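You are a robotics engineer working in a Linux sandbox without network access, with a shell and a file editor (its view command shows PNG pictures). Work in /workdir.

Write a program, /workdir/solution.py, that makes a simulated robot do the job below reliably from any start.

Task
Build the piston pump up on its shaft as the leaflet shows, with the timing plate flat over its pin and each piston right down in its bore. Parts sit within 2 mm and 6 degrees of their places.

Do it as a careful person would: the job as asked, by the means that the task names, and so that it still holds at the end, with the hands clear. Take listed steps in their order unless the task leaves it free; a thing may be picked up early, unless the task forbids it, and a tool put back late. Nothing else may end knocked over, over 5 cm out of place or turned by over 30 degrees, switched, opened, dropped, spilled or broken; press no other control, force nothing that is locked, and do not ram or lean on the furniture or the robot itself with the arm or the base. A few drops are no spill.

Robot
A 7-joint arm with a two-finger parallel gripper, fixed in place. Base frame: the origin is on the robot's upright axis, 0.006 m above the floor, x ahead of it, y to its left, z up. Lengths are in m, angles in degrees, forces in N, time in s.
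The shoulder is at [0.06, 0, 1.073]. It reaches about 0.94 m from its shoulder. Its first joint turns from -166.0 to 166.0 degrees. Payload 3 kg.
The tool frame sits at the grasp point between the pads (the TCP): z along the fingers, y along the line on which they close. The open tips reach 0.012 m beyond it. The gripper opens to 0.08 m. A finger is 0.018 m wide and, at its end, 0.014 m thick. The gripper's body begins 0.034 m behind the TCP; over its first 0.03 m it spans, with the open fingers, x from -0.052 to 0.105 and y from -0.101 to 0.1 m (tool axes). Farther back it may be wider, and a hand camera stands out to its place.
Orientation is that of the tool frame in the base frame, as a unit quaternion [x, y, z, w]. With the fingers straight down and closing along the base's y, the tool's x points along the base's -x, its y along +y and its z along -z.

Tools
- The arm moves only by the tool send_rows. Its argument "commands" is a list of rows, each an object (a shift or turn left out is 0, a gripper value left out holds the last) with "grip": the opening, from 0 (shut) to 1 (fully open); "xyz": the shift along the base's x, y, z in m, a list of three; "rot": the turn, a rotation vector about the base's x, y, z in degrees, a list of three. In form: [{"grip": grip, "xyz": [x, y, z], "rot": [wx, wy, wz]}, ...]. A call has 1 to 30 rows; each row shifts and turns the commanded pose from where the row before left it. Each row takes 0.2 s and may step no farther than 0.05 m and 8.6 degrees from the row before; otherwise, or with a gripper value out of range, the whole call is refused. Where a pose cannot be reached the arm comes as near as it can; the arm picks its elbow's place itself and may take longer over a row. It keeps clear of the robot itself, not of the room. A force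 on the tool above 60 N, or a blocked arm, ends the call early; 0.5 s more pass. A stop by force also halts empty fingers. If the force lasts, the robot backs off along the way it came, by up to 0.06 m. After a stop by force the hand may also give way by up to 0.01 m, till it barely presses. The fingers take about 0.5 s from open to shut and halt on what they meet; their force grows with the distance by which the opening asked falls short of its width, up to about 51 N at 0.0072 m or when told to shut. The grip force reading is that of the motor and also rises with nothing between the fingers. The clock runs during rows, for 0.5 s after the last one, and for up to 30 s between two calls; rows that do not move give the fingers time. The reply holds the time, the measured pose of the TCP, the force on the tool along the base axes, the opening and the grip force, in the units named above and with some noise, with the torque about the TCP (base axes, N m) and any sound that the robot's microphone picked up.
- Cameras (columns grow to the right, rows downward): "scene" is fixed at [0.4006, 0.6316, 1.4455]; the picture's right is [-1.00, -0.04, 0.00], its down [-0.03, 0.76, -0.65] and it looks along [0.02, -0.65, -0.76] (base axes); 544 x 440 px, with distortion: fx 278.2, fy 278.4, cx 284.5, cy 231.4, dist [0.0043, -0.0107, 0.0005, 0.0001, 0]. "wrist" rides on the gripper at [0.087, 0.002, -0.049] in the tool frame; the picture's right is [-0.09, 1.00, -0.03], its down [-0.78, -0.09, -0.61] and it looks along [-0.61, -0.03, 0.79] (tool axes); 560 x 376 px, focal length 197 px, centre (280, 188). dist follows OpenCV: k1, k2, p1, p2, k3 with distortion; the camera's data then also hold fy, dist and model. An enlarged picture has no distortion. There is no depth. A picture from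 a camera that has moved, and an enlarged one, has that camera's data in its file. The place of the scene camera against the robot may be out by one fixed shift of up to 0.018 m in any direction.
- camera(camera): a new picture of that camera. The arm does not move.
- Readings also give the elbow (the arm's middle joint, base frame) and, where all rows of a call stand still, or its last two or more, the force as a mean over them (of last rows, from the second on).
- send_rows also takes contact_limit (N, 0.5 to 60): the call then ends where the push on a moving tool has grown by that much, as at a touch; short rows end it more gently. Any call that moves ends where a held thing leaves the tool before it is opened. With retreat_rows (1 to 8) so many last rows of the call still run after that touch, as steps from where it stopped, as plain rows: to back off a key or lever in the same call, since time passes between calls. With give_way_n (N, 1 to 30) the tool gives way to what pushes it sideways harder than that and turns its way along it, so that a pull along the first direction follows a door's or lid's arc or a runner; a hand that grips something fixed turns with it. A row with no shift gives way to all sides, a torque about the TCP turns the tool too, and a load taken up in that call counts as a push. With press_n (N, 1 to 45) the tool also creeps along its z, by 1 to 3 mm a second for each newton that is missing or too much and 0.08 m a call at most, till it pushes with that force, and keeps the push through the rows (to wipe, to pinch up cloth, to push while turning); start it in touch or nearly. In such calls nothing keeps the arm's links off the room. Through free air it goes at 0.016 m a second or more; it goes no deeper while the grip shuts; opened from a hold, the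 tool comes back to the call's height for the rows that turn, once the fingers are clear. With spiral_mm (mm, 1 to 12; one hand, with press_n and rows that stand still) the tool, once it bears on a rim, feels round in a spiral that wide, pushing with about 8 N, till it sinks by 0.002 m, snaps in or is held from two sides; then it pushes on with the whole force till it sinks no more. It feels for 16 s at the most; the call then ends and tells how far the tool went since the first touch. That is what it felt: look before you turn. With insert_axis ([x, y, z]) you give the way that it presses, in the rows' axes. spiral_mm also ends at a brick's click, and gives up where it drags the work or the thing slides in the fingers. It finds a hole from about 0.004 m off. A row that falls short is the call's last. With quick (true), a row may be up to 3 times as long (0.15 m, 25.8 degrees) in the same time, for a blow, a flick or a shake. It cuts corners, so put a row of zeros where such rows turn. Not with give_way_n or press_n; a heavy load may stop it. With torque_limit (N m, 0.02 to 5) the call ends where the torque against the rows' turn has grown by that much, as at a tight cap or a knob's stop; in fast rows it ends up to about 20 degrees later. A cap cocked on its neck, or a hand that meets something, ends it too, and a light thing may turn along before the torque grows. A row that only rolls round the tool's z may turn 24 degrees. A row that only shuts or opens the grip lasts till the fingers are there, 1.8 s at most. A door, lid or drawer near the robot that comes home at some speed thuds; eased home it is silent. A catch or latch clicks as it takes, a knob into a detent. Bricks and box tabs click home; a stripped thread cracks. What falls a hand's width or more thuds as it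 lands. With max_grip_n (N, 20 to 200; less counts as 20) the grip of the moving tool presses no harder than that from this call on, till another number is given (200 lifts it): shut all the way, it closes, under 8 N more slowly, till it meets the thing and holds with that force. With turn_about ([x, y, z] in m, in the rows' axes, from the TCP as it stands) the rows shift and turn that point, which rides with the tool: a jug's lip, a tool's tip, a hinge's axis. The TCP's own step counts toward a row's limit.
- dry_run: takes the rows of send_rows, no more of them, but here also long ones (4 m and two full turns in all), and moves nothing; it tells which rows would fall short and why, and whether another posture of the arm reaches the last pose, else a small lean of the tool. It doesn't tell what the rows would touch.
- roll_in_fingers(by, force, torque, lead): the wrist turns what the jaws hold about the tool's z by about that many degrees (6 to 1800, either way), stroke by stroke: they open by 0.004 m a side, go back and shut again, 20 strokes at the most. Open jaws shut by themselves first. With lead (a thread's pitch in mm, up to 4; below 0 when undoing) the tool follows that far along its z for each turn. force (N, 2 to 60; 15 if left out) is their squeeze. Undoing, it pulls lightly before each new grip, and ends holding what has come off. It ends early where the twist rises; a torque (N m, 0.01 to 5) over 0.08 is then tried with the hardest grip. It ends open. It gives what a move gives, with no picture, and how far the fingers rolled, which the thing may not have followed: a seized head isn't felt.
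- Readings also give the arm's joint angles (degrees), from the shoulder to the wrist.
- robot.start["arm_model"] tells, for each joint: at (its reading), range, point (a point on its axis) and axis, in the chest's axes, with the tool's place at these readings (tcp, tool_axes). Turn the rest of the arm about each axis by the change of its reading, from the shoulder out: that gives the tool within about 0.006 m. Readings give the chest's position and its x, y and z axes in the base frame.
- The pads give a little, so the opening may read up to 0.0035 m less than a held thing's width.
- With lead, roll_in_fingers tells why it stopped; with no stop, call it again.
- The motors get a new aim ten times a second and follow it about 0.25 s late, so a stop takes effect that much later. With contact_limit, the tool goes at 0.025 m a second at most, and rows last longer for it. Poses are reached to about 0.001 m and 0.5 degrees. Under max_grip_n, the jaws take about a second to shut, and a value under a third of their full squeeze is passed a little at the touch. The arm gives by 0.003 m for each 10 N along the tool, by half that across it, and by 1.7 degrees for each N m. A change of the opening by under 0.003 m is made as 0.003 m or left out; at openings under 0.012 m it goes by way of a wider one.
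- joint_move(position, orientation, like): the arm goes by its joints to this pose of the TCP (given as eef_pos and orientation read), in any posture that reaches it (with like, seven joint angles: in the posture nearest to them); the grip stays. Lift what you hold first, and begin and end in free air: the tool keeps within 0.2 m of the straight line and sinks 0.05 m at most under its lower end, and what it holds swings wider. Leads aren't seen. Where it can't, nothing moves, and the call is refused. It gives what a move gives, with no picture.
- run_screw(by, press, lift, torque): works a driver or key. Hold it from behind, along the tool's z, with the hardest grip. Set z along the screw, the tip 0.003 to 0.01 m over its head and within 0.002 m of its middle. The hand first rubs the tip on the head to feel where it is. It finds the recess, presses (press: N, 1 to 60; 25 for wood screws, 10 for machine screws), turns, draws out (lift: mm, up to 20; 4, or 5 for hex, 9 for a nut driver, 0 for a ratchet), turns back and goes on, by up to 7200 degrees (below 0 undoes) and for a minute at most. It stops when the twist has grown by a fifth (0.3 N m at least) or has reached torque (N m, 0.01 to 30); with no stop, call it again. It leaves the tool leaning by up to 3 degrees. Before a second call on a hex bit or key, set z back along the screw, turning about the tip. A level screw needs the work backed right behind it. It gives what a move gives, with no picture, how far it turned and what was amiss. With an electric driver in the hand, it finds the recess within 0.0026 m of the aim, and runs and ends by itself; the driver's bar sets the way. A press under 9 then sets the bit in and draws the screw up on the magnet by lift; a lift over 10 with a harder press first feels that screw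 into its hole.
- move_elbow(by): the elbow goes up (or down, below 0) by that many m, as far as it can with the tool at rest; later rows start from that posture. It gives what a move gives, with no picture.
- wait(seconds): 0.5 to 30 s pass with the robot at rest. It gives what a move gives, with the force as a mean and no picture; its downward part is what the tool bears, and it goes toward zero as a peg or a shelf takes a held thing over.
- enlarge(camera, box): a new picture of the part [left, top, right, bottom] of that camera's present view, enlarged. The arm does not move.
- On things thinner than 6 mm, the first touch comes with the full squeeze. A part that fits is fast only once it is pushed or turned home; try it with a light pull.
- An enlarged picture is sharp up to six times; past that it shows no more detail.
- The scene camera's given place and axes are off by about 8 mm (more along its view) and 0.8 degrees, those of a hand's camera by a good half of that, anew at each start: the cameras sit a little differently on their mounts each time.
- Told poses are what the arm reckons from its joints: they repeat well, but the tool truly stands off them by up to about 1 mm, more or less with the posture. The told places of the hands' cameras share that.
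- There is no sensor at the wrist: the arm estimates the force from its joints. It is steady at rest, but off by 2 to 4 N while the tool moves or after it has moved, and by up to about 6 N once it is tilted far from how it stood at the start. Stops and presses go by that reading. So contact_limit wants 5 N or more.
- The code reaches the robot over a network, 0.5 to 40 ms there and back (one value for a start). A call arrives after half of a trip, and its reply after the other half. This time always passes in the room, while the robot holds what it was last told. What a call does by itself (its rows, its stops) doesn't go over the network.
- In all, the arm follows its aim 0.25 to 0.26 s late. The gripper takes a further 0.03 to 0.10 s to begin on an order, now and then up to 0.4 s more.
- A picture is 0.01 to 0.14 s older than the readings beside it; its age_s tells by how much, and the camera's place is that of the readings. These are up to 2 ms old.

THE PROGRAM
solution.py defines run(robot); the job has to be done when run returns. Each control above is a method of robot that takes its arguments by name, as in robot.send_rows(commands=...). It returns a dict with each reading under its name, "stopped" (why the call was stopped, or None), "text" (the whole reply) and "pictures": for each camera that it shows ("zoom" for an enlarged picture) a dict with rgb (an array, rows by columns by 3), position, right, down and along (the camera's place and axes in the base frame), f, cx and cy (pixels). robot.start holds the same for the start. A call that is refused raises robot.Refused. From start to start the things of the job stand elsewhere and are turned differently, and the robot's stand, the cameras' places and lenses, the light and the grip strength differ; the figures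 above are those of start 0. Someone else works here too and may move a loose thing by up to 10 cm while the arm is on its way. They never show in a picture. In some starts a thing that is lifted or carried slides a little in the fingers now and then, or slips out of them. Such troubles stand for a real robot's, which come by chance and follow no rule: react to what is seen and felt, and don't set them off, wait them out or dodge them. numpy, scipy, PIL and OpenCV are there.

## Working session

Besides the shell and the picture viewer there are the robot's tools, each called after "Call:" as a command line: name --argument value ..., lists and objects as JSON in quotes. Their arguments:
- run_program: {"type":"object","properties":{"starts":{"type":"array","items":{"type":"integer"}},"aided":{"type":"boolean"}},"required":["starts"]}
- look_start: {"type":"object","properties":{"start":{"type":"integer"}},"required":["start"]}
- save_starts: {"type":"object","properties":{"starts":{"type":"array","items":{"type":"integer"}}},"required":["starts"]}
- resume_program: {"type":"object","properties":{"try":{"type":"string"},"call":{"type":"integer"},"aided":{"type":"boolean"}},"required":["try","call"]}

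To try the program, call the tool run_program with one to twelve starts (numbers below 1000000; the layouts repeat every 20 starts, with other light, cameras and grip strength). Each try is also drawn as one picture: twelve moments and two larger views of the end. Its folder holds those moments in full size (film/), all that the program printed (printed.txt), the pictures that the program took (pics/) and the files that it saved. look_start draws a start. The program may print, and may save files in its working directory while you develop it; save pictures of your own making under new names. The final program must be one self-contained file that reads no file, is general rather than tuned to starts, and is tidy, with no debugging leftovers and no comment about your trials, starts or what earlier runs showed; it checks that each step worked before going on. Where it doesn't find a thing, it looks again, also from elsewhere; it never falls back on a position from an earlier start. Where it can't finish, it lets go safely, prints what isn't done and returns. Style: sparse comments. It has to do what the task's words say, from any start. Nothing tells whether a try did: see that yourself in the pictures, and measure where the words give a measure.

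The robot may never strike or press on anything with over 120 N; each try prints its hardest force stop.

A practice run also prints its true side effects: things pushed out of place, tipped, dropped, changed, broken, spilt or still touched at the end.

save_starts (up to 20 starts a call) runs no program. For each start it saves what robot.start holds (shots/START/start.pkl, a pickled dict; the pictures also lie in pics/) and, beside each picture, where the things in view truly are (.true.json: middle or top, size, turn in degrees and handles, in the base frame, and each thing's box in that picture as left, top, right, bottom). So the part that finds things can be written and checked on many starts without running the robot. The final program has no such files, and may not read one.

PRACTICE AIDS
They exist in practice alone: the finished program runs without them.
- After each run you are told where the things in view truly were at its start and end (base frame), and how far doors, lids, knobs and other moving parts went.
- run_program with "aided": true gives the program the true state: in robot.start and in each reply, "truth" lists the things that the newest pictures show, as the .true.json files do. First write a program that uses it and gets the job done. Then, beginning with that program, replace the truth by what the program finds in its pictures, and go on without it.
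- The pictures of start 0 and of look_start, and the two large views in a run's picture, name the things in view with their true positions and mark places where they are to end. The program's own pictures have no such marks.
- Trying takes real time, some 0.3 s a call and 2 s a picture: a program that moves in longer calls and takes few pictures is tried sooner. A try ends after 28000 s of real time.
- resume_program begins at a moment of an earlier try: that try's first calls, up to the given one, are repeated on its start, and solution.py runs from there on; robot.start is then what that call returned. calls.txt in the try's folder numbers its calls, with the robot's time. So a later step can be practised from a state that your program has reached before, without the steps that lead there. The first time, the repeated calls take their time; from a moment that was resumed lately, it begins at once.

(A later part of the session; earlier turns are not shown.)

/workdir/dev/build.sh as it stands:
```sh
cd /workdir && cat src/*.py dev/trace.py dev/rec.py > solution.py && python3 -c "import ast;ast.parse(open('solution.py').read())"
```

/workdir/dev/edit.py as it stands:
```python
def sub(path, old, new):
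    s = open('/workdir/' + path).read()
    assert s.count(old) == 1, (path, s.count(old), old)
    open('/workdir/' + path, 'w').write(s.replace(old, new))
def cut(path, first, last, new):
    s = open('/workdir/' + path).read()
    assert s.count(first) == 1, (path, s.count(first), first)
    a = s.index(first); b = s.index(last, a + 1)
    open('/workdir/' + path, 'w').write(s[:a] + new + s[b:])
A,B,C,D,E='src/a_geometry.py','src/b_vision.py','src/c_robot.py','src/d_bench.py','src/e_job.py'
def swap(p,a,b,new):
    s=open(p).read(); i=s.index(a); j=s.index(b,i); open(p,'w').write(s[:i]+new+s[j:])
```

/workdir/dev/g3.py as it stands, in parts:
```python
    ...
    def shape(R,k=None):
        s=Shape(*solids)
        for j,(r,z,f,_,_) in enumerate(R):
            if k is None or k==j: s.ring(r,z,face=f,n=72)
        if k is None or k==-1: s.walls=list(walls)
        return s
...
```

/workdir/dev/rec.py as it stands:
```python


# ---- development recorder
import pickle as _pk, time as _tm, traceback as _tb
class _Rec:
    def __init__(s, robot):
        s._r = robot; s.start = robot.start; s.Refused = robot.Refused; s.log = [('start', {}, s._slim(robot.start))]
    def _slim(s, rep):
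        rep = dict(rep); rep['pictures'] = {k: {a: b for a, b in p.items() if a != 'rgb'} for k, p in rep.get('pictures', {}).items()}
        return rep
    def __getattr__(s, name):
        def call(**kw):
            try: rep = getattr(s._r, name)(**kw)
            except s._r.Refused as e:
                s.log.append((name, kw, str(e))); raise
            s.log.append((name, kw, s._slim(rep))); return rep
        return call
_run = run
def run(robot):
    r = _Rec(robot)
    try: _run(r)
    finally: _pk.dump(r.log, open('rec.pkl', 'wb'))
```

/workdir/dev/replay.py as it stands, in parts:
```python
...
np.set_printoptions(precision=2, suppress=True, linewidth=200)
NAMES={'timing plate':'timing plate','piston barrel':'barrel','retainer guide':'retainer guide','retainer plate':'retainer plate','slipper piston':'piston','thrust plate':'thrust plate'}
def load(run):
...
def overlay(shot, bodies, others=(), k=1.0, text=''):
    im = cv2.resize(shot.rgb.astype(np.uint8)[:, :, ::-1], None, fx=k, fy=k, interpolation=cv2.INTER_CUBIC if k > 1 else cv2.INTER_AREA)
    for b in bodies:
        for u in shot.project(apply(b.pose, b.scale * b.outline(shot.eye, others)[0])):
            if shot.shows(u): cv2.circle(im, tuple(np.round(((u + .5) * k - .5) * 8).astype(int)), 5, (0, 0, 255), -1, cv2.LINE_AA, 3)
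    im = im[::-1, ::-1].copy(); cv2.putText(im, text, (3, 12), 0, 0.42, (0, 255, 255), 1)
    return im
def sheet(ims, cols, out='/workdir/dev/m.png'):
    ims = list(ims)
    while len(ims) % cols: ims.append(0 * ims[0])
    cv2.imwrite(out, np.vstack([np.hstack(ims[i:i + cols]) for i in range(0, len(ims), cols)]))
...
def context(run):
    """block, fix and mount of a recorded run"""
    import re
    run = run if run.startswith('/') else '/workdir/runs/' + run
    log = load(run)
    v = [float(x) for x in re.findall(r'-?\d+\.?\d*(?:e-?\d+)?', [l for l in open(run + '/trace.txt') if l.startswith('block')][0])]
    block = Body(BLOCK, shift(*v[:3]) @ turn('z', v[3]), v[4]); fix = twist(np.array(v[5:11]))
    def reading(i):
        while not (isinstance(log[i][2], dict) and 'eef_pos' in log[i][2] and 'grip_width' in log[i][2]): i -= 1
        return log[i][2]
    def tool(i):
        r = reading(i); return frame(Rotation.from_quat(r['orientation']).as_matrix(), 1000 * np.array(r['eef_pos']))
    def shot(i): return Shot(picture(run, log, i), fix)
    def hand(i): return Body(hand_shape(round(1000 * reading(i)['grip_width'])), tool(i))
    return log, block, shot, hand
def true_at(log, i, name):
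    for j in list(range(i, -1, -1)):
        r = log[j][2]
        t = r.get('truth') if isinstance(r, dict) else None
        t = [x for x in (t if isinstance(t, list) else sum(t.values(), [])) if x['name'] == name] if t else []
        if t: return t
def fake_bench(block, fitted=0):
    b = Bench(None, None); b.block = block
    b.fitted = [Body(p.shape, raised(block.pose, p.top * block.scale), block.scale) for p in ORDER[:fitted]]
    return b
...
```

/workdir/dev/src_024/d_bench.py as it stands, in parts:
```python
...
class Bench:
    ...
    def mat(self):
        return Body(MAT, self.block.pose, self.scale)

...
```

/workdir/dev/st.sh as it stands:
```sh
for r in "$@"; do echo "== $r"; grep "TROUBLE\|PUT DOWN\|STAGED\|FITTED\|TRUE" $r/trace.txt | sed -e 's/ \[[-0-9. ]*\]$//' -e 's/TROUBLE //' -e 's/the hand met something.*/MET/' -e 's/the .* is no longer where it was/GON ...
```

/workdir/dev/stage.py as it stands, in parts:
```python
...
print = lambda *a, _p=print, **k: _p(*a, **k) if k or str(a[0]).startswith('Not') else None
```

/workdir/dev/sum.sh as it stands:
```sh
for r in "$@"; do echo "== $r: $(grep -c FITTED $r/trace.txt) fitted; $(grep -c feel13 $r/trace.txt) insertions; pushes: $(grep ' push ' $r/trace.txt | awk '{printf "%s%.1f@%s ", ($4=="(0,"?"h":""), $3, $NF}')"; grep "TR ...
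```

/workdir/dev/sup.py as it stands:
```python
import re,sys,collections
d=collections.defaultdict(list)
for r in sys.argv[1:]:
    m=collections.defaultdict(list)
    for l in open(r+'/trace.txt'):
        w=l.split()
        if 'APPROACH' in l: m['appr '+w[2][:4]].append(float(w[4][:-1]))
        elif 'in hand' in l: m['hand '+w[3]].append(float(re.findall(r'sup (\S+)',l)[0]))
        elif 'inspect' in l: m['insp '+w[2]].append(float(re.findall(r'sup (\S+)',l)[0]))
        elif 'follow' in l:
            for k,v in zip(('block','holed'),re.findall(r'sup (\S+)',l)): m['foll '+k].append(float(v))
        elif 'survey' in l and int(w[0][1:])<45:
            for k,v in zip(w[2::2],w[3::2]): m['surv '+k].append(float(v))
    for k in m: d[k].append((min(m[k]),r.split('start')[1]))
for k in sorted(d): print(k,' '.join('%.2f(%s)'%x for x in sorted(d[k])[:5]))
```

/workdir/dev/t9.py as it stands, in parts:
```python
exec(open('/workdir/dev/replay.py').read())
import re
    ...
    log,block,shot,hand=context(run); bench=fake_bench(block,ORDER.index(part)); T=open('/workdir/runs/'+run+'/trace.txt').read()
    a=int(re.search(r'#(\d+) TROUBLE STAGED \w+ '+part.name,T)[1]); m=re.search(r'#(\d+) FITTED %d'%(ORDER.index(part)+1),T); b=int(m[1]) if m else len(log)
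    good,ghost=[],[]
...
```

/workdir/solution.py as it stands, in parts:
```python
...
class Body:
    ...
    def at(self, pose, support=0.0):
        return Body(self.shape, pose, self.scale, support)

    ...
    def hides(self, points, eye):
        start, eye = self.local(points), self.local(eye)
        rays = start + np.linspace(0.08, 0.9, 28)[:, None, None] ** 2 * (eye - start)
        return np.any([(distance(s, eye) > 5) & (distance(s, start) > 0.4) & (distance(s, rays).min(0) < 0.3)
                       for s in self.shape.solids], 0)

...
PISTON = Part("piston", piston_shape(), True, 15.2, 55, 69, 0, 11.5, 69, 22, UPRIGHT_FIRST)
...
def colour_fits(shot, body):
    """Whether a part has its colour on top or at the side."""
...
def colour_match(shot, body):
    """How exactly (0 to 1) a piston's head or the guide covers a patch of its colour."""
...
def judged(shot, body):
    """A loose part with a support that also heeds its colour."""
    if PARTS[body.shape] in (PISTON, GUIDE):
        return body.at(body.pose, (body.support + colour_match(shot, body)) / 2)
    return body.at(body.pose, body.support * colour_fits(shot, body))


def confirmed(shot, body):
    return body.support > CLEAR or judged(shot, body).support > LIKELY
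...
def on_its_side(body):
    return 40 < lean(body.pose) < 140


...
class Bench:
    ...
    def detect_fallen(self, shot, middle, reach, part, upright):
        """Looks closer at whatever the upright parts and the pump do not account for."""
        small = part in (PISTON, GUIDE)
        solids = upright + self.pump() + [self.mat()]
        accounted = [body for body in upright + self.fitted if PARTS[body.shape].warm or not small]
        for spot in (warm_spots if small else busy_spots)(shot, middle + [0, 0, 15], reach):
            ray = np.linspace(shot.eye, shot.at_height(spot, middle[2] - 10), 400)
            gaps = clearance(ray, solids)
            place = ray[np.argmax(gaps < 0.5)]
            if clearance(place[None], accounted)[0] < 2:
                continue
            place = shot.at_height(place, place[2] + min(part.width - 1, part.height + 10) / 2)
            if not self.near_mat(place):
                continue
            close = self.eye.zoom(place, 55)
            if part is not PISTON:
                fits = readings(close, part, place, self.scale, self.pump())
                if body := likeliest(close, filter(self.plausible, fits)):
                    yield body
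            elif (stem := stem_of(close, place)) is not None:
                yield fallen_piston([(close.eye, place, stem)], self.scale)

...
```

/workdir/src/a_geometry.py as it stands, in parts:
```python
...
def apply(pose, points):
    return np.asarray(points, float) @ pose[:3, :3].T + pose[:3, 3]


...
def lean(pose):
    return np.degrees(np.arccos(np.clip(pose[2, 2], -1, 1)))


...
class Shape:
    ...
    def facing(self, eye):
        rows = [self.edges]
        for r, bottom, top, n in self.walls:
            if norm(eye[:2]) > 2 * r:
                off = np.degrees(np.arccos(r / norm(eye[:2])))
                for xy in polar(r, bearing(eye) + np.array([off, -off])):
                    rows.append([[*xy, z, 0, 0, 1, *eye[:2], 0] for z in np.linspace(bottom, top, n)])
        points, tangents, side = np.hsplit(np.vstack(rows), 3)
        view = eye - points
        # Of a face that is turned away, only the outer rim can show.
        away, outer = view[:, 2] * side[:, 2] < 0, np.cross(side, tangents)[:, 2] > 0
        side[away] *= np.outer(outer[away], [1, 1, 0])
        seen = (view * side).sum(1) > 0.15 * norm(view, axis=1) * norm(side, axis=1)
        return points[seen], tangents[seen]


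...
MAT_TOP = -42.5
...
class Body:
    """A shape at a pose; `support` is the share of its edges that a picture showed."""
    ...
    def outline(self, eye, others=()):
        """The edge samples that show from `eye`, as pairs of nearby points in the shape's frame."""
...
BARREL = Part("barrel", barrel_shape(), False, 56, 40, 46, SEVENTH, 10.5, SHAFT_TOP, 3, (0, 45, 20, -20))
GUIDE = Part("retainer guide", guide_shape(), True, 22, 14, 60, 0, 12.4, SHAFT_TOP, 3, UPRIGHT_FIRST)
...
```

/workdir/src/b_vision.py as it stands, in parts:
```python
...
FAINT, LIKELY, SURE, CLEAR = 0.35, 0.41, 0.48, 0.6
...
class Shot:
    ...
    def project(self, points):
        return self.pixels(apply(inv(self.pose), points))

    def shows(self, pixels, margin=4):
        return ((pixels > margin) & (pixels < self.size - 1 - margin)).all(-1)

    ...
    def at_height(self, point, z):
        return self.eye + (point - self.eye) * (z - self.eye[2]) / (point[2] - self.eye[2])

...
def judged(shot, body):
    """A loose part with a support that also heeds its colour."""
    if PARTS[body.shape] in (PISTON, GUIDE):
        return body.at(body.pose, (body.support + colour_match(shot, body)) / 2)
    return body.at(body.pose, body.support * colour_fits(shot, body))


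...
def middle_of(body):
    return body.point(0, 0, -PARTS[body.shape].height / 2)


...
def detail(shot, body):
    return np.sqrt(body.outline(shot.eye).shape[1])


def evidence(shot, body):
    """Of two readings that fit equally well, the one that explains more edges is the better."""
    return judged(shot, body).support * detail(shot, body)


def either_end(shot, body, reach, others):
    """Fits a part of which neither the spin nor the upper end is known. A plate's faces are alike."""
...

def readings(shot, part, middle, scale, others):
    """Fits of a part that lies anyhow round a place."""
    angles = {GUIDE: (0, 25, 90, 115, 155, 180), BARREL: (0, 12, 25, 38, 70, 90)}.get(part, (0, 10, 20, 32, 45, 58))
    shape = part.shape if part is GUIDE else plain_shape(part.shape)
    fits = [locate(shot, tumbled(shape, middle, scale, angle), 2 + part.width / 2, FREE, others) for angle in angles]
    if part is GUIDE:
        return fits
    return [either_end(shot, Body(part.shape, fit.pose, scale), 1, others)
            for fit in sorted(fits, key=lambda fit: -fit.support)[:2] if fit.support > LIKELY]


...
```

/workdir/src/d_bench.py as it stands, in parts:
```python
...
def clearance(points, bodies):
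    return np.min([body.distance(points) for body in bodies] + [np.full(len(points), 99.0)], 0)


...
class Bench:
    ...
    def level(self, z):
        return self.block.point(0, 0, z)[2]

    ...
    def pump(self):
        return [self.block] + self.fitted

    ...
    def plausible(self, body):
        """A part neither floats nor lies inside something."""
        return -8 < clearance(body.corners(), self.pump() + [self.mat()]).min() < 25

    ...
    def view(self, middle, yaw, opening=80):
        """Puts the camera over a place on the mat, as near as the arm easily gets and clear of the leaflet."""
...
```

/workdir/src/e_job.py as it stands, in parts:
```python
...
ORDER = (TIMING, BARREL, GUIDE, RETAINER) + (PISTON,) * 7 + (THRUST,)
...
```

```bash
cd /workdir && cat dev/trace.py dev/stage.py; cat > dev/t10.py <<'EOF'
exec(open('/workdir/dev/replay.py').read())
import re
part=BARREL; name='piston barrel'; ims=[]
for run in sys.argv[1:]:
    log,block,shot,hand=context(run); bench=fake_bench(block,ORDER.index(part)); T=open('/workdir/runs/'+run+'/trace.txt').read()
    a=int(re.search(r'#(\d+) TROUBLE STAGED \w+ '+part.name,T)[1]); m=re.search(r'#(\d+) FITTED %d'%(ORDER.index(part)+1),T); b=int(m[1]) if m else len(log)
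    good,ghost=[],[]
    idx=[i for i in range(a,b) if log[i][0]=='enlarge'][:60]
    for i in idx:
        s=shot(i); t=true_at(log,i,name)[0]; c=1000*np.array(t['centre'])
        ray=np.linspace(s.eye,s.at_height(s.eye+s.ray(s.size/2),bench.level(MAT_TOP-10)),400); place=ray[np.argmax(clearance(ray,bench.pump()+[bench.mat()])<.5)]
        place=s.at_height(place,place[2]+min(part.width-1,part.height+10)/2); px=s.f/norm(place-s.eye)
        if px<2.4 or c[2]>bench.level(10): continue
        others=bench.pump()+[hand(i)]
        fits=[f for f in readings(s,part,place,block.scale,others) if bench.plausible(f) and judged(s,f).support>FAINT]
        f=max(fits,key=lambda f:evidence(s,f),default=None)
        if not f: continue
        n=s.shows(s.project(apply(f.pose,f.scale*f.outline(s.eye,others)[0]))).sum(); N=f.outline(s.eye).shape[1]
        txt='%d:t%d/%d,%.2f,e%d,n%d/%d'%(i,t['tilt'],lean(f.pose),judged(s,f).support,norm(middle_of(f)-c),n,N)
        (good if norm(middle_of(f)-c)<10 else ghost).append(txt)
        ims.append((norm(middle_of(f)-c)<10,overlay(s,[f],others,0.55,txt)))
    print(run,*good,'\n   ghosts',*ghost)
g=[im for ok,im in ims if ok]; h=[im for ok,im in ims if not ok]
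sheet(g[::max(1,len(g)//4)][:4]+h[::max(1,len(h)//12)][:12],4)
EOF
time python3 dev/t10.py 027_start14 027_start42 027_start41
```

```text
# ---- development trace
np.set_printoptions(precision=2, suppress=True, linewidth=200)
_out = open('trace.txt', 'w')
def _say(*a): print(*a, file=_out, flush=True)
def _trace(cls, name, before, after):
    fn = getattr(cls, name)
    def w(self, *a, **k):
        b = before(self, *a) if before else None
        r = fn(self, *a, **k)
        after(self, b, r, *a)
        return r
    setattr(cls, name, w)
def _n(arm):
    r = arm.robot
    return '#%d' % (r.__dict__['i'] if 'i' in r.__dict__ else len(r.log) - 1)
def _nm(x): return 'guid' if x.shape is GUIDE.shape else PARTS[x.shape].name[:4]
def _bd(x): return '%s(%d,%d,%d l%d %.2f)' % (_nm(x), *x.place, lean(x.pose), x.support)
_ti = Trouble.__init__
def _ti2(self, *a): _ti(self, *a); _say(_n(_job[0].arm), 'TROUBLE', *a, hand_values(_job[0].arm.pose).round(0))
Trouble.__init__ = _ti2
_job = []
_trace(Job, '__init__', None, lambda s, b, r, *a: _job.insert(0, s))
_trace(Bench, 'calibrate', None, lambda s, b, r: _say('block', s.block.place, round(bearing(s.block.pose[:, 0]), 2), round(s.scale, 4), between(np.eye(4), s.eye.fix)))
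_trace(Bench, 'survey', None, lambda s, b, r, *a: _say(_n(s.arm), 'survey', ' '.join('%s %.2f' % (_nm(x), x.support) for x in s.loose)))
_trace(Bench, 'scan', None, lambda s, b, r, *a: len(a) > 2 and a[2] and _say(_n(s.arm), 'scan', ' '.join(_bd(x) for x in s.known(a[2]))))
_trace(Job, 'approach', None, lambda s, b, r, *a: _say(_n(s.arm), 'APPROACH', _bd(r[0]), hand_values(r[1].pose).round(0), round(r[1].opening), r[1].direct))
_trace(Job, 'look_in_hand', lambda s, *a: s.held, lambda s, b, r, *a: _say(_n(s.arm), '  in hand', _nm(b), between(b.pose, s.held.pose), 'sup %.2f' % (s.held.support * r), 'w %.1f' % s.arm.opening))
_trace(Job, 'inspect', None, lambda s, b, r, g: _say(_n(s.arm), '  inspect', _nm(r), between(g[0].pose, r.pose), 'sup %.2f' % r.support))
_trace(Bench, 'follow', lambda s, *a: s.block, lambda s, b, r, *a: _say(_n(s.arm), '  follow', between(b.pose, s.block.pose)[[0, 1, 5]], 'sup %.2f' % (1 if s.block is not b else 0), *([(s.fitted[s.holed()].place - s.block.place)[:2], '%.1f' % wrap(bearing(s.fitted[s.holed()].pose[:, 0]) - bearing(s.block.pose[:, 0]), SEVENTH), 'sup %.2f' % s.fitted[s.holed()].support] if s.holed() else [])))
_trace(Arm, 'feel', None, lambda s, b, r, goal, f: _say(_n(s), '  feel%d' % f, 'ok' if r else 'TOUCH', between(goal, s.pose)[:3], s.reading['wrist_force']))
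_trace(Arm, 'push', None, lambda s, b, r, level, *a: _say(_n(s), '  push', round(r, 2), a, '%.0f' % max(l[2]['wrist_force'][2] for l in s.robot.log[-3:] if isinstance(l[2], dict) and 'wrist_force' in l[2])))
_trace(Arm, 'send', None, lambda s, b, r, *a: [_say(_n(s), '  ', l) for l in s.reading['text'].split('\n') if 'heard' in l])
_trace(Job, 'put_down', lambda s: _say(_n(s.arm), 'PUT DOWN'), lambda *a: 0)
_trace(Job, 'settle', None, lambda s, b, r, *a: _say(_n(s.arm), 'FITTED', len(s.bench.fitted)))


# ---- practice only: leaves parts in awkward poses to exercise the recovery
def _stage():
    insert, resting, todo, flip, rng = Job.insert, Planner.resting_pose, {}, [], []
    def staged(self, part):
        bench, arm = self.bench, self.arm
        if not rng:
            rng.append(np.random.default_rng(int(10 * bench.block.place.sum()) + SEED)); r = rng[0]
            for i, p in enumerate(ORDER):
                modes = MODES.get(p.name[:4] if p is not GUIDE else 'guid', [None])
                todo[i] = modes[int(r.integers(len(modes)))]
        r, mode = rng[0], todo.pop(len(bench.fitted), None)
        ends = [e for _, e in self.planner.endings(self.held, 1.5)[:5] if self.planner.reachable(e @ inv(self.held.pose))] if mode else []
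        if not ends: return insert(self, part)
        above = (part.entry + part.height - part.top) * bench.scale + 4
        pose = ends[0] @ inv(self.held.pose)
        if mode == 'near':
            off = polar(r.uniform(2, 10 if r.random() < .2 else 95), bearing(arm.aim[:3, 3] - bench.block.place) + r.uniform(-25, 25))
            bench.travel(shift(*off, above + 25) @ pose)
        elif mode == 'thread':
            pose = ends[0] @ turn('z', r.choice([-1, 1]) * r.uniform(12, 25)) @ inv(self.held.pose)
            bench.travel(raised(pose, above + 4)); arm.feel(raised(pose, above - 12), 10)
        else:
            spot = bench.bare_spot(); v = hand_values(arm.aim)
            bench.travel(hand_pose(spot + [0, 0, 62], bearing(spot - SHOULDER) + r.uniform(80, 150), 72))
            if mode == 'over': flip.append(1)
        arm.grip(span(self.held) + 5); arm.send(STILL * 2)
        raise Trouble('STAGED %s %s' % (mode, part.name))
    def rest(self, held, spot):
        if flip and abs(held.pose[2, 2]) < 0.8:
            flip.clear(); _say('STAGED inverted'); held = turned_over(held)
            held = Body(held.shape, held.pose, held.scale)
        return resting(self, held, spot)
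    Job.insert, Planner.resting_pose = staged, rest
_stage()
def _truth(self, b, r, *a):
    part, seen = self.left[0], {}
    name = {'barrel': 'piston barrel', 'piston': 'slipper piston'}.get(part.name, part.name)
    for _, _, rep in self.arm.robot.log[b:]:
        t = rep.get('truth') if isinstance(rep, dict) else None
        for x in (t if isinstance(t, list) else sum(t.values(), [])) if t else []:
            if x['name'] == name and (part is not PISTON or x['tilt'] > 3): seen[tuple(np.round(np.array(x['centre']) * 100))] = x
    _say('   TRUE', *['%s(%d,%d,%d t%d b%s)' % (name[-6:], *1000 * np.array(x['centre']), x['tilt'], self.bench.block.local(1000 * np.array(x['centre'])).round()) for x in seen.values()])
_trace(Job, 'take_stock', lambda s: len(s.arm.robot.log), lambda s, b, r: s.left and _truth(s, b, r))
print = lambda *a, _p=print, **k: _p(*a, **k) if k or str(a[0]).startswith('Not') else None
027_start14 124:t90/89,0.68,e1,n69/69 132:t90/89,0.44,e0,n157/168 
   ghosts 129:t90/91,0.90,e167,n28/69 134:t90/88,0.73,e165,n122/145 138:t90/94,0.44,e150,n79/79 139:t90/90,0.43,e116,n46/68 148:t90/136,0.75,e344,n117/143 173:t90/136,0.68,e401,n117/147 176:t90/86,0.37,e199,n118/170 182:t90/86,0.38,e199,n122/170Traceback (most recent call last):
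  File "/workdir/dev/t10.py", line 6, in <module>
    a=int(re.search(r'#(\d+) TROUBLE STAGED \w+ '+part.name,T)[1]); m=re.search(r'#(\d+) FITTED %d'%(ORDER.index(part)+1),T); b=int(m[1]) if m else len(log)
          ~~~~~~~~~~~~~~~~~~~~~~~~~~~~~~~~~~~~~~~~~~~~~~~~~~~~^^^
TypeError: 'NoneType' object is not subscriptable

real	0m31.369s
user	1m0.816s
sys	0m0.279s
```

```bash
cd /workdir && sh dev/st.sh runs/027_*; echo; time python3 dev/t10.py 027_start14 027_start41
```

```text
== runs/027_start14

#54 STAGED near timing plate;  TRUE plate(t9 b[-142 4 -34]); F1; 
#114 STAGED over barrel;  TRUE barrel(t90 b[-148 -143 -14]); #141 GONE; #220 GONE; #225 GONE; #305 GONE; #309 GONE; 
== runs/027_start41

#54 STAGED near timing plate;  TRUE plate(t171 b[-138 6 -35]); F1; 
#108 STAGED over barrel;  TRUE barrel(t90 b[ -89 -170 -14]); #135 GONE; #162 GONE; #199 put; STAGED inverted; #234 put; F2; 
#290 STAGED side retainer guide;  TRUE guide(t90 b[ -81 -144 -31]); #338 put; F3; 
== runs/027_start42

#54 STAGED near timing plate;  TRUE plate(t13 b[-176 -15 -33]); #74 GONE; #91 GONE; #108 GONE; #124 GONE; #265 GONE; 
== runs/027_start49

#54 STAGED near timing plate; #58 the arm fell short of its goal; #61 the arm fell short of its goal;  TRUE plate(t19 b[-97 10 -30]); F1; F2; 
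#146 STAGED over retainer guide;  TRUE guide(t90 b[-125 -159 -31]); #165 put; STAGED inverted; #189 put; F3; 

027_start14 124:t90/89,0.68,e1,n69/69 132:t90/89,0.44,e0,n157/168 
   ghosts 129:t90/91,0.90,e167,n28/69 134:t90/88,0.73,e165,n122/145 138:t90/94,0.44,e150,n79/79 139:t90/90,0.43,e116,n46/68 148:t90/136,0.75,e344,n117/143 173:t90/136,0.68,e401,n117/147 176:t90/86,0.37,e199,n118/170 182:t90/86,0.38,e199,n122/170
027_start41 116:t90/90,0.68,e0,n68/68 143:t90/89,0.57,e0,n168/168 162:t90/89,0.47,e0,n154/166 172:t90/89,0.56,e0,n168/168 
   ghosts 117:t90/178,0.36,e129,n94/167 121:t90/98,0.69,e72,n137/147 122:t90/98,0.69,e62,n142/142 130:t90/89,0.55,e152,n24/70 131:t90/88,0.79,e155,n100/142 135:t90/88,0.53,e29,n39/69 146:t90/92,0.44,e168,n40/143 150:t90/72,0.60,e114,n108/143 159:t90/91,0.46,e116,n119/141 174:t90/35,0.49,e164,n42/150 178:t90/72,0.73,e115,n113/142 185:t90/87,0.55,e161,n25/69
real	1m5.135s
user	2m6.995s
sys	0m0.583s
```

View /workdir/dev/m.png

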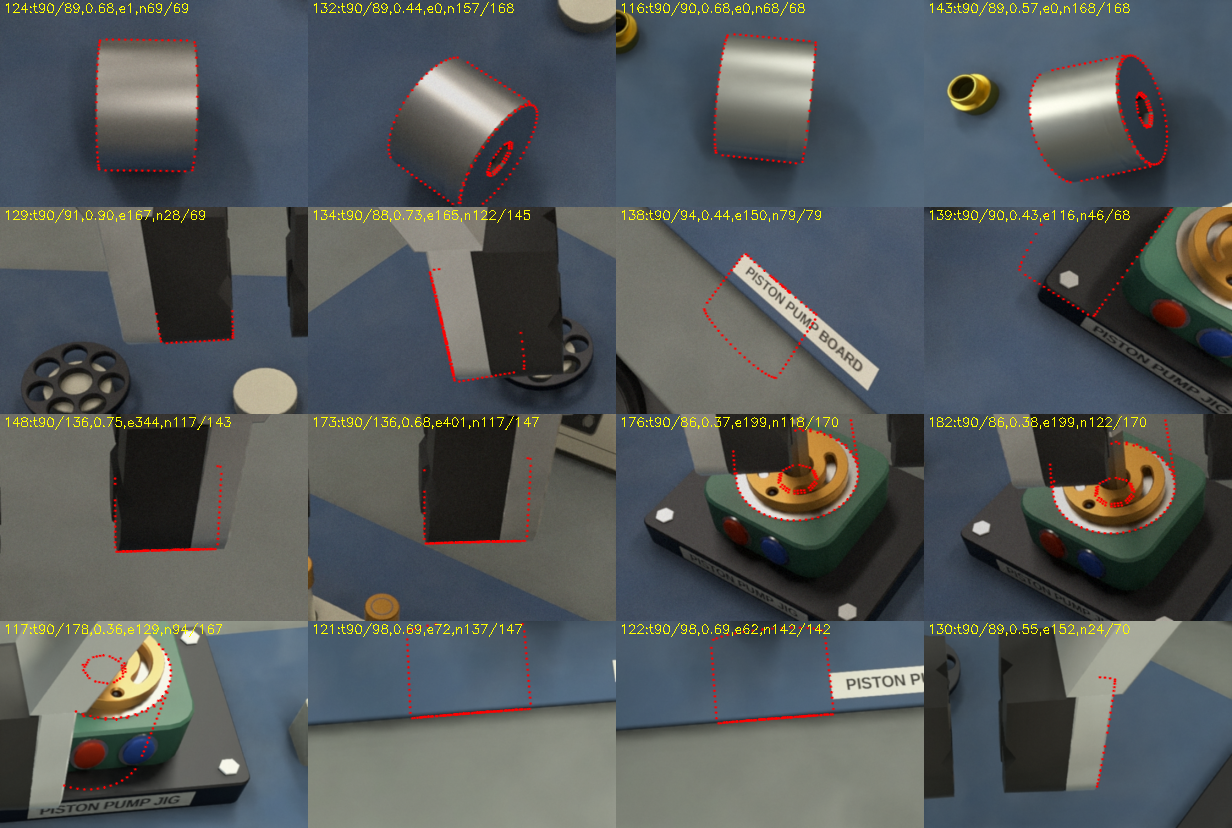

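```bash
cd /workdir && cat > /tmp/e.py <<'EOF'
exec(open('/workdir/dev/edit.py').read())
sub(A, '''        view = eye - points
        # Of a face that is turned away, only the outer rim can show.
        away, outer = view[:, 2] * side[:, 2] < 0, np.cross(side, tangents)[:, 2] > 0
        side[away] *= np.outer(outer[away], [1, 1, 0])
        seen = (view * side).sum(1) > 0.15 * norm(view, axis=1) * norm(side, axis=1)
''', '''        view = (eye - points) / norm(eye - points, axis=1, keepdims=True)
        # Of a face that is turned away or seen edge-on, only the outer rim can show.
        away, outer = view[:, 2] * side[:, 2] < 0.2 * abs(side[:, 2]), np.cross(side, tangents)[:, 2] > 0
        side[away] *= np.outer(outer[away], [1, 1, 0])
        seen = (view * side).sum(1) > 0.15 * norm(side, axis=1)
''')
sub(B, '''def readings(shot, part, middle, scale, others):''', '''def in_plain_view(shot, body, others):
    samples = apply(body.pose, body.scale * body.outline(shot.eye, others)[0])
    return shot.shows(shot.project(samples)).sum() > 0.65 * body.outline(shot.eye).shape[1]


def readings(shot, part, middle, scale, others):''')
sub(B, '''    if part is GUIDE:
        return fits
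    return [either_end(shot, Body(part.shape, fit.pose, scale), 1, others)
            for fit in sorted(fits, key=lambda fit: -fit.support)[:2] if fit.support > LIKELY]
''', '''    fits = [fit for fit in fits if fit.support > FAINT and in_plain_view(shot, fit, others)]
    if part is GUIDE:
        return fits
    return [either_end(shot, Body(part.shape, fit.pose, scale), 1, others)
            for fit in sorted(fits, key=lambda fit: -fit.support)[:2]]
''')
EOF
python3 /tmp/e.py; time python3 dev/t10.py 027_start14 027_start41; python3 dev/t9.py guid 027_start41 027_start49
```

```text
027_start14 124:t90/89,0.68,e1,n69/69 132:t90/89,0.44,e0,n157/168 190:t90/89,0.39,e0,n166/167 
   ghosts 125:t90/96,0.41,e133,n69/69 136:t90/89,0.39,e100,n68/68 138:t90/86,0.45,e151,n68/68 139:t90/90,0.43,e116,n46/68 148:t90/136,0.54,e345,n53/69 170:t90/92,0.38,e243,n69/69 177:t90/89,0.39,e300,n67/67 179:t90/69,0.39,e220,n47/68 182:t90/86,0.38,e199,n122/170 184:t90/121,0.47,e295,n58/69 187:t90/89,0.37,e300,n67/67
027_start41 116:t90/90,0.68,e0,n68/68 143:t90/89,0.57,e0,n168/168 162:t90/89,0.47,e0,n154/166 172:t90/89,0.56,e0,n168/168 
   ghosts 122:t90/99,0.36,e61,n69/69 126:t90/93,0.38,e204,n60/69 149:t90/103,0.45,e357,n59/69 150:t90/88,0.41,e107,n52/69 154:t90/93,0.36,e65,n68/68 155:t90/97,0.41,e89,n62/69 159:t90/88,0.45,e113,n46/68 178:t90/72,0.47,e116,n43/69 182:t90/97,0.43,e85,n59/69 183:t90/93,0.35,e67,n69/69
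027_start41 330:t90/90,0.61,e0 333:t90/89,0.72,e0 353:t0/0,0.78,e1 
   ghosts
027_start49 154:t90/89,0.68,e2 157:t90/89,0.57,e1 160:t90/89,0.75,e0 176:t90/87,0.65,e2 184:t90/89,0.73,e0 204:t0/0,0.78,e0 
   ghosts
real	1m8.191s
user	2m13.893s
sys	0m0.539s
```

View /workdir/dev/m.png

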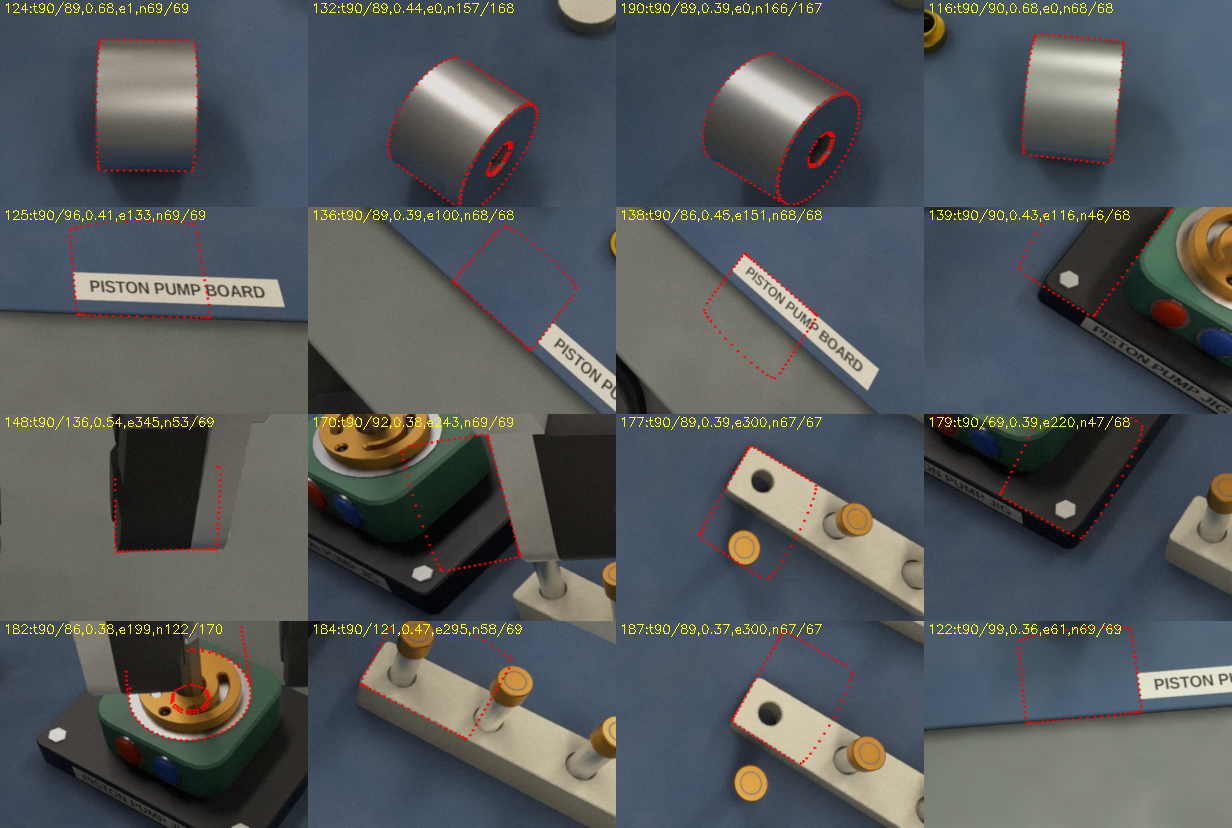

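```bash
cd /workdir && cat > /tmp/e.py <<'EOF'
exec(open('/workdir/dev/edit.py').read())
sub(B, '''        return body.at(body.pose, (body.support + colour_match(shot, body)) / 2)
    return body.at(body.pose, body.support * colour_fits(shot, body))
''', '''        return body.at(body.pose, (body.support + colour_match(shot, body)) / 2)
    # The end of a barrel on its side mirrors the mat, which makes its edges faint.
    mirrors = body.shape is BARREL.shape and on_its_side(body) and detail(shot, body) > 12
    return body.at(body.pose, body.support * colour_fits(shot, body) * (1.3 if mirrors else 1))
''')
sub(D, '''        small = part in (PISTON, GUIDE)
        solids''', '''        small, hand = part in (PISTON, GUIDE), self.hand(shot)
        solids''')
sub(D, '''            if clearance(place[None], accounted)[0] < 2:
''', '''            if clearance(place[None], accounted)[0] < 2 or hand.hides(place[None], shot.eye)[0]:
''')
sub(D, "readings(close, part, place, self.scale, self.pump())", "readings(close, part, place, self.scale, self.pump() + [hand])")
EOF
python3 /tmp/e.py; grep -n "SEED = " solution.py;  tail -3 solution.py; grep -n "tries < " solution.py
```

```text
1664:SEED = 1; MODES = {'timi':['near'],'barr':['over',None],'guid':['over','side','over']}
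_trace(Job, 'take_stock', lambda s: len(s.arm.robot.log), lambda s, b, r: s.left and _truth(s, b, r))
print = lambda *a, _p=print, **k: _p(*a, **k) if k or str(a[0]).startswith('Not') else None
ORDER = ORDER[:3]
1585:        while self.left and tries < 12:
```

```bash
cd /workdir && sh dev/build.sh
```

```text
(no output)
```

Call:
run_program --starts '[64,65,66,67,68,69]'

```text
start 64: the program ran to its end; ended at 574 s after 452 calls; force stops 0; side effects: none; picture: runs/028_start64/film.png
truly, at the start (base frame, m): timing plate middle [0.365, 0.571, 0.766], turned 5.0 degrees; piston barrel middle [0.308, 0.385, 0.775], turned 62.0 degrees; retainer guide middle [0.241, 0.595, 0.762], turned 56.0 degrees; retainer plate middle [0.286, 0.626, 0.765], turned -24.0 degrees; thrust plate middle [0.741, 0.25, 0.767], turned -86.0 degrees; slipper piston middle [0.597, 0.415, 0.782], turned -35.0 degrees; slipper piston middle [0.633, 0.39, 0.782], turned -35.0 degrees; slipper piston middle [0.669, 0.364, 0.782], turned -35.0 degrees; slipper piston middle [0.737, 0.35, 0.782], turned 43.0 degrees; slipper piston middle [0.52, 0.265, 0.782], turned 1.0 degrees; slipper piston middle [0.593, 0.263, 0.782], turned -152.0 degrees; slipper piston middle [0.648, 0.199, 0.782], turned 71.0 degrees; piston pump board middle [0.458, 0.436, 0.761], turned -35.0 degrees
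truly, at the end (base frame, m): timing plate middle [0.507, 0.506, 0.799], turned -35.0 degrees; piston barrel middle [0.507, 0.506, 0.821], turned 68.0 degrees; retainer plate middle [0.507, 0.506, 0.85], turned -34.0 degrees; thrust plate middle [0.507, 0.505, 0.866], turned -57.0 degrees; slipper piston middle [0.519, 0.492, 0.836], turned 23.0 degrees; slipper piston middle [0.504, 0.488, 0.836], turned 89.0 degrees; port block middle [0.507, 0.506, 0.815], turned -35.0 degrees; piston pump board middle [0.458, 0.436, 0.761], turned -35.0 degrees; leaflet middle [0.635, 0.702, 0.881], turned -43.0 degrees

start 65: the program ran to its end; ended at 528 s after 373 calls; force stops 0; side effects: none; picture: runs/028_start65/film.png
truly, at the start (base frame, m): timing plate middle [0.595, 0.342, 0.759], turned -19.0 degrees; piston barrel middle [0.456, 0.287, 0.768], turned -95.0 degrees; retainer guide middle [0.58, 0.254, 0.755], turned 57.0 degrees; retainer plate middle [0.547, 0.424, 0.758], turned -48.0 degrees; thrust plate middle [0.79, -0.1, 0.76], turned -59.0 degrees; slipper piston middle [0.691, 0.106, 0.775], turned 15.0 degrees; slipper piston middle [0.762, 0.069, 0.775], turned -59.0 degrees; slipper piston middle [0.784, 0.031, 0.775], turned -59.0 degrees; slipper piston middle [0.863, -0.035, 0.775], turned 4.0 degrees; slipper piston middle [0.657, -0.006, 0.775], turned -57.0 degrees; slipper piston middle [0.679, -0.042, 0.775], turned -128.0 degrees; slipper piston middle [0.712, -0.053, 0.775], turned -52.0 degrees
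truly, at the end (base frame, m): timing plate middle [0.696, 0.225, 0.791], turned -60.0 degrees; piston barrel middle [0.696, 0.225, 0.813], turned -111.0 degrees; retainer plate middle [0.696, 0.225, 0.842], turned -60.0 degrees; thrust plate middle [0.696, 0.225, 0.858], turned -29.0 degrees; slipper piston middle [0.702, 0.208, 0.828], turned -28.0 degrees; slipper piston middle [0.686, 0.21, 0.828], turned -55.0 degrees; port block middle [0.696, 0.225, 0.807], turned -59.0 degrees; piston pump board middle [0.623, 0.182, 0.754], turned -59.0 degrees; leaflet middle [0.956, 0.291, 0.874], turned -58.0 degrees

start 66: the program ran to its end; ended at 553 s after 398 calls; force stops 0; side effects: none; picture: runs/028_start66/film.png
truly, at the start (base frame, m): timing plate middle [0.473, 0.322, 0.756], turned -4.0 degrees; piston barrel middle [0.414, 0.154, 0.765], turned 91.0 degrees; retainer guide middle [0.457, 0.109, 0.752], turned 138.0 degrees; retainer plate middle [0.403, 0.39, 0.755], turned -33.0 degrees; thrust plate middle [0.785, -0.06, 0.757], turned -44.0 degrees; slipper piston middle [0.679, 0.129, 0.772], turned -44.0 degrees; slipper piston middle [0.711, 0.098, 0.772], turned -44.0 degrees; slipper piston middle [0.744, 0.067, 0.772], turned -44.0 degrees; slipper piston middle [0.783, 0.061, 0.772], turned 101.0 degrees; slipper piston middle [0.621, -0.012, 0.772], turned 78.0 degrees; slipper piston middle [0.661, -0.033, 0.772], turned -128.0 degrees; slipper piston middle [0.696, -0.035, 0.772], turned -20.0 degrees; piston pump board middle [0.544, 0.172, 0.751], turned -44.0 degrees
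truly, at the end (base frame, m): timing plate middle [0.603, 0.234, 0.789], turned -44.0 degrees; piston barrel middle [0.604, 0.234, 0.812], turned 108.0 degrees; retainer plate middle [0.604, 0.234, 0.841], turned -47.0 degrees; thrust plate middle [0.603, 0.234, 0.857], turned -11.0 degrees; slipper piston middle [0.614, 0.218, 0.827], turned -11.0 degrees; slipper piston middle [0.587, 0.229, 0.826], turned 68.0 degrees; slipper piston middle [0.598, 0.217, 0.826], turned 136.0 degrees; port block middle [0.604, 0.234, 0.805], turned -44.0 degrees; piston pump board middle [0.544, 0.173, 0.751], turned -44.0 degrees; leaflet middle [0.79, 0.368, 0.87], turned -51.0 degrees

start 67: the program ran to its end; ended at 510 s after 362 calls; force stops 0; side effects: none; picture: runs/028_start67/film.png
truly, at the start (base frame, m): timing plate middle [0.581, 0.405, 0.76], turned -19.0 degrees; piston barrel middle [0.391, 0.333, 0.769], turned -82.0 degrees; retainer guide middle [0.385, 0.492, 0.757], turned 6.0 degrees; retainer plate middle [0.533, 0.484, 0.759], turned -48.0 degrees; thrust plate middle [0.777, -0.024, 0.761], turned -59.0 degrees; slipper piston middle [0.725, 0.177, 0.776], turned -59.0 degrees; slipper piston middle [0.748, 0.14, 0.776], turned -59.0 degrees; slipper piston middle [0.77, 0.104, 0.776], turned -59.0 degrees; slipper piston middle [0.791, 0.031, 0.776], turned 134.0 degrees; slipper piston middle [0.657, 0.094, 0.776], turned -50.0 degrees; slipper piston middle [0.652, -0.01, 0.776], turned -177.0 degrees; slipper piston middle [0.688, -0.02, 0.776], turned 145.0 degrees
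truly, at the end (base frame, m): timing plate middle [0.681, 0.292, 0.792], turned -59.0 degrees; piston barrel middle [0.681, 0.292, 0.813], turned -110.0 degrees; retainer plate middle [0.681, 0.292, 0.841], turned -59.0 degrees; thrust plate middle [0.681, 0.291, 0.856], turned -27.0 degrees; slipper piston middle [0.687, 0.275, 0.827], turned 5.0 degrees; slipper piston middle [0.664, 0.29, 0.827], turned 94.0 degrees; slipper piston middle [0.672, 0.277, 0.827], turned -133.0 degrees; port block middle [0.681, 0.292, 0.807], turned -59.0 degrees; piston pump board middle [0.611, 0.249, 0.756], turned -59.0 degrees; leaflet middle [0.896, 0.461, 0.875], turned -71.0 degrees

start 68: the program ran to its end; ended at 653 s after 549 calls; force stops 0; side effects: none; picture: runs/028_start68/film.png
truly, at the start (base frame, m): timing plate middle [0.502, 0.463, 0.755], turned 2.0 degrees; piston barrel middle [0.333, 0.376, 0.764], turned 98.0 degrees; retainer guide middle [0.329, 0.511, 0.751], turned 175.0 degrees; retainer plate middle [0.425, 0.523, 0.754], turned -27.0 degrees; thrust plate middle [0.854, 0.114, 0.756], turned -38.0 degrees; slipper piston middle [0.728, 0.292, 0.771], turned -38.0 degrees; slipper piston middle [0.764, 0.265, 0.771], turned -38.0 degrees; slipper piston middle [0.799, 0.237, 0.771], turned -38.0 degrees; slipper piston middle [0.85, 0.236, 0.771], turned 21.0 degrees; slipper piston middle [0.673, 0.203, 0.771], turned 98.0 degrees; slipper piston middle [0.727, 0.158, 0.771], turned 90.0 degrees; slipper piston middle [0.8, 0.135, 0.771], turned 166.0 degrees; piston pump board middle [0.589, 0.321, 0.75], turned -38.0 degrees; port block middle [0.642, 0.389, 0.804], turned -38.0 degrees
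truly, at the end (base frame, m): timing plate middle [0.644, 0.39, 0.788], turned -38.0 degrees; piston barrel middle [0.644, 0.39, 0.81], turned 65.0 degrees; retainer plate middle [0.644, 0.39, 0.84], turned -37.0 degrees; thrust plate middle [0.644, 0.39, 0.856], turned -127.0 degrees; slipper piston middle [0.64, 0.372, 0.825], turned -67.0 degrees; port block middle [0.644, 0.39, 0.804], turned -38.0 degrees; piston pump board middle [0.59, 0.322, 0.75], turned -38.0 degrees; leaflet middle [0.67, 0.621, 0.869], turned -40.0 degrees

start 69: the program ran to its end; ended at 582 s after 419 calls; force stops 0; side effects: none; picture: runs/028_start69/film.png
truly, at the start (base frame, m): timing plate middle [0.607, 0.429, 0.754], turned -9.0 degrees; piston barrel middle [0.433, 0.476, 0.763], turned -33.0 degrees; retainer guide middle [0.622, 0.242, 0.75], turned -115.0 degrees; retainer plate middle [0.542, 0.505, 0.753], turned -38.0 degrees; thrust plate middle [0.886, -0.001, 0.755], turned -54.0 degrees; slipper piston middle [0.799, 0.212, 0.77], turned -49.0 degrees; slipper piston middle [0.829, 0.178, 0.77], turned -49.0 degrees; slipper piston middle [0.859, 0.143, 0.77], turned -49.0 degrees; slipper piston middle [0.889, 0.064, 0.77], turned -146.0 degrees; slipper piston middle [0.741, 0.112, 0.77], turned -146.0 degrees; slipper piston middle [0.771, 0.077, 0.77], turned -12.0 degrees; slipper piston middle [0.812, 0.007, 0.77], turned -154.0 degrees; piston pump board middle [0.665, 0.269, 0.749], turned -49.0 degrees; port block middle [0.732, 0.326, 0.805], turned -49.0 degrees
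truly, at the end (base frame, m): timing plate middle [0.733, 0.326, 0.788], turned -50.0 degrees; piston barrel middle [0.733, 0.327, 0.811], turned -50.0 degrees; retainer plate middle [0.733, 0.327, 0.841], turned -52.0 degrees; thrust plate middle [0.733, 0.326, 0.858], turned -103.0 degrees; slipper piston middle [0.718, 0.338, 0.826], turned -37.0 degrees; slipper piston middle [0.714, 0.322, 0.826], turned -38.0 degrees; port block middle [0.732, 0.327, 0.805], turned -49.0 degrees; piston pump board middle [0.665, 0.269, 0.749], turned -49.0 degrees; leaflet middle [0.871, 0.491, 0.868], turned -53.0 degrees
```

```bash
cd /workdir; N=8 sh dev/sum.sh runs/028_*; cat runs/028_*/printed.txt; python3 dev/sup.py runs/028_*
```

```text
== runs/028_start64: 12 fitted; 12 insertions; pushes: -0.0@24 -0.1@24 -0.1@23 0.3@33 0.0@28 -0.2@23 0.1@31 
== runs/028_start65: 12 fitted; 12 insertions; pushes: 0.4@10 -0.0@10 0.3@16 0.1@14 0.1@15 0.1@18 -0.1@15 
== runs/028_start66: 12 fitted; 14 insertions; pushes: 0.1@17 -0.1@17 h14.9@35 0.2@14 -0.0@15 0.2@14 -0.0@20 -0.0@17 
== runs/028_start67: 12 fitted; 12 insertions; pushes: -0.4@17 -0.4@18 0.2@13 0.1@13 -0.1@12 0.1@13 -0.2@15 
== runs/028_start68: 12 fitted; 12 insertions; pushes: 0.4@32 h-1.0@16 0.1@47 h-0.2@16 0.0@46 h-0.8@15 0.2@42 h-1.3@14 0.0@40 h-1.3@14 0.2@42 h-1.1@13 0.0@43 
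== runs/028_start69: 12 fitted; 12 insertions; pushes: 0.1@18 0.1@18 0.2@16 -0.0@15 -0.1@18 -0.1@16 0.1@17 
appr barr 0.79(66) 0.79(68) 0.79(69) 0.80(65) 0.83(64)
appr guid 0.80(66) 0.80(69) 0.82(67) 0.82(68) 0.84(65)
appr pist 0.66(68) 0.66(69) 0.67(67) 0.68(65) 0.68(66)
appr reta 0.76(68) 0.78(64) 0.78(65) 0.78(67) 0.78(69)
appr thru 0.69(69) 0.74(65) 0.75(67) 0.76(64) 0.76(66)
appr timi 0.78(66) 0.79(64) 0.79(65) 0.79(67) 0.79(69)
foll block 1.00(64) 1.00(65) 1.00(66) 1.00(67) 1.00(68)
foll holed 0.51(69) 0.58(65) 0.61(64) 0.61(66) 0.63(68)
hand barr 0.71(69) 0.72(65) 0.72(66) 0.73(68) 0.76(67)
hand guid 0.62(66) 0.64(69) 0.66(64) 0.68(67) 0.69(68)
hand pist 0.00(65) 0.00(66) 0.60(69) 0.63(67) 0.65(68)
hand reta 0.67(68) 0.71(66) 0.72(69) 0.73(65) 0.74(64)
hand thru 0.61(69) 0.62(66) 0.64(65) 0.66(64) 0.67(67)
hand timi 0.74(65) 0.74(66) 0.74(69) 0.77(64) 0.77(67)
insp barr 0.78(69) 0.79(65) 0.79(67) 0.80(66) 0.80(68)
insp guid 0.70(66) 0.71(68) 0.71(69) 0.72(64) 0.72(65)
insp pist 0.00(64) 0.00(67) 0.00(69) 0.76(66) 0.79(68)
insp reta 0.75(68) 0.76(65) 0.76(69) 0.78(64) 0.78(66)
insp thru 0.68(69) 0.70(64) 0.71(66) 0.72(67) 0.72(68)
insp timi 0.79(66) 0.86(64) 0.86(65) 0.86(67) 0.86(69)
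surv barr 0.74(67) 0.80(64) 0.81(65) 0.81(69) 0.82(66)
surv guid 0.67(66) 0.67(67) 0.74(64) 0.74(65) 0.74(69)
surv pist 0.48(64) 0.49(67) 0.49(69) 0.50(68) 0.52(65)
surv reta 0.69(68) 0.70(66) 0.71(69) 0.73(64) 0.73(65)
surv thru 0.62(65) 0.70(64) 0.70(67) 0.70(69) 0.71(66)
surv timi 0.71(67) 0.71(69) 0.72(66) 0.74(65) 0.76(68)
```

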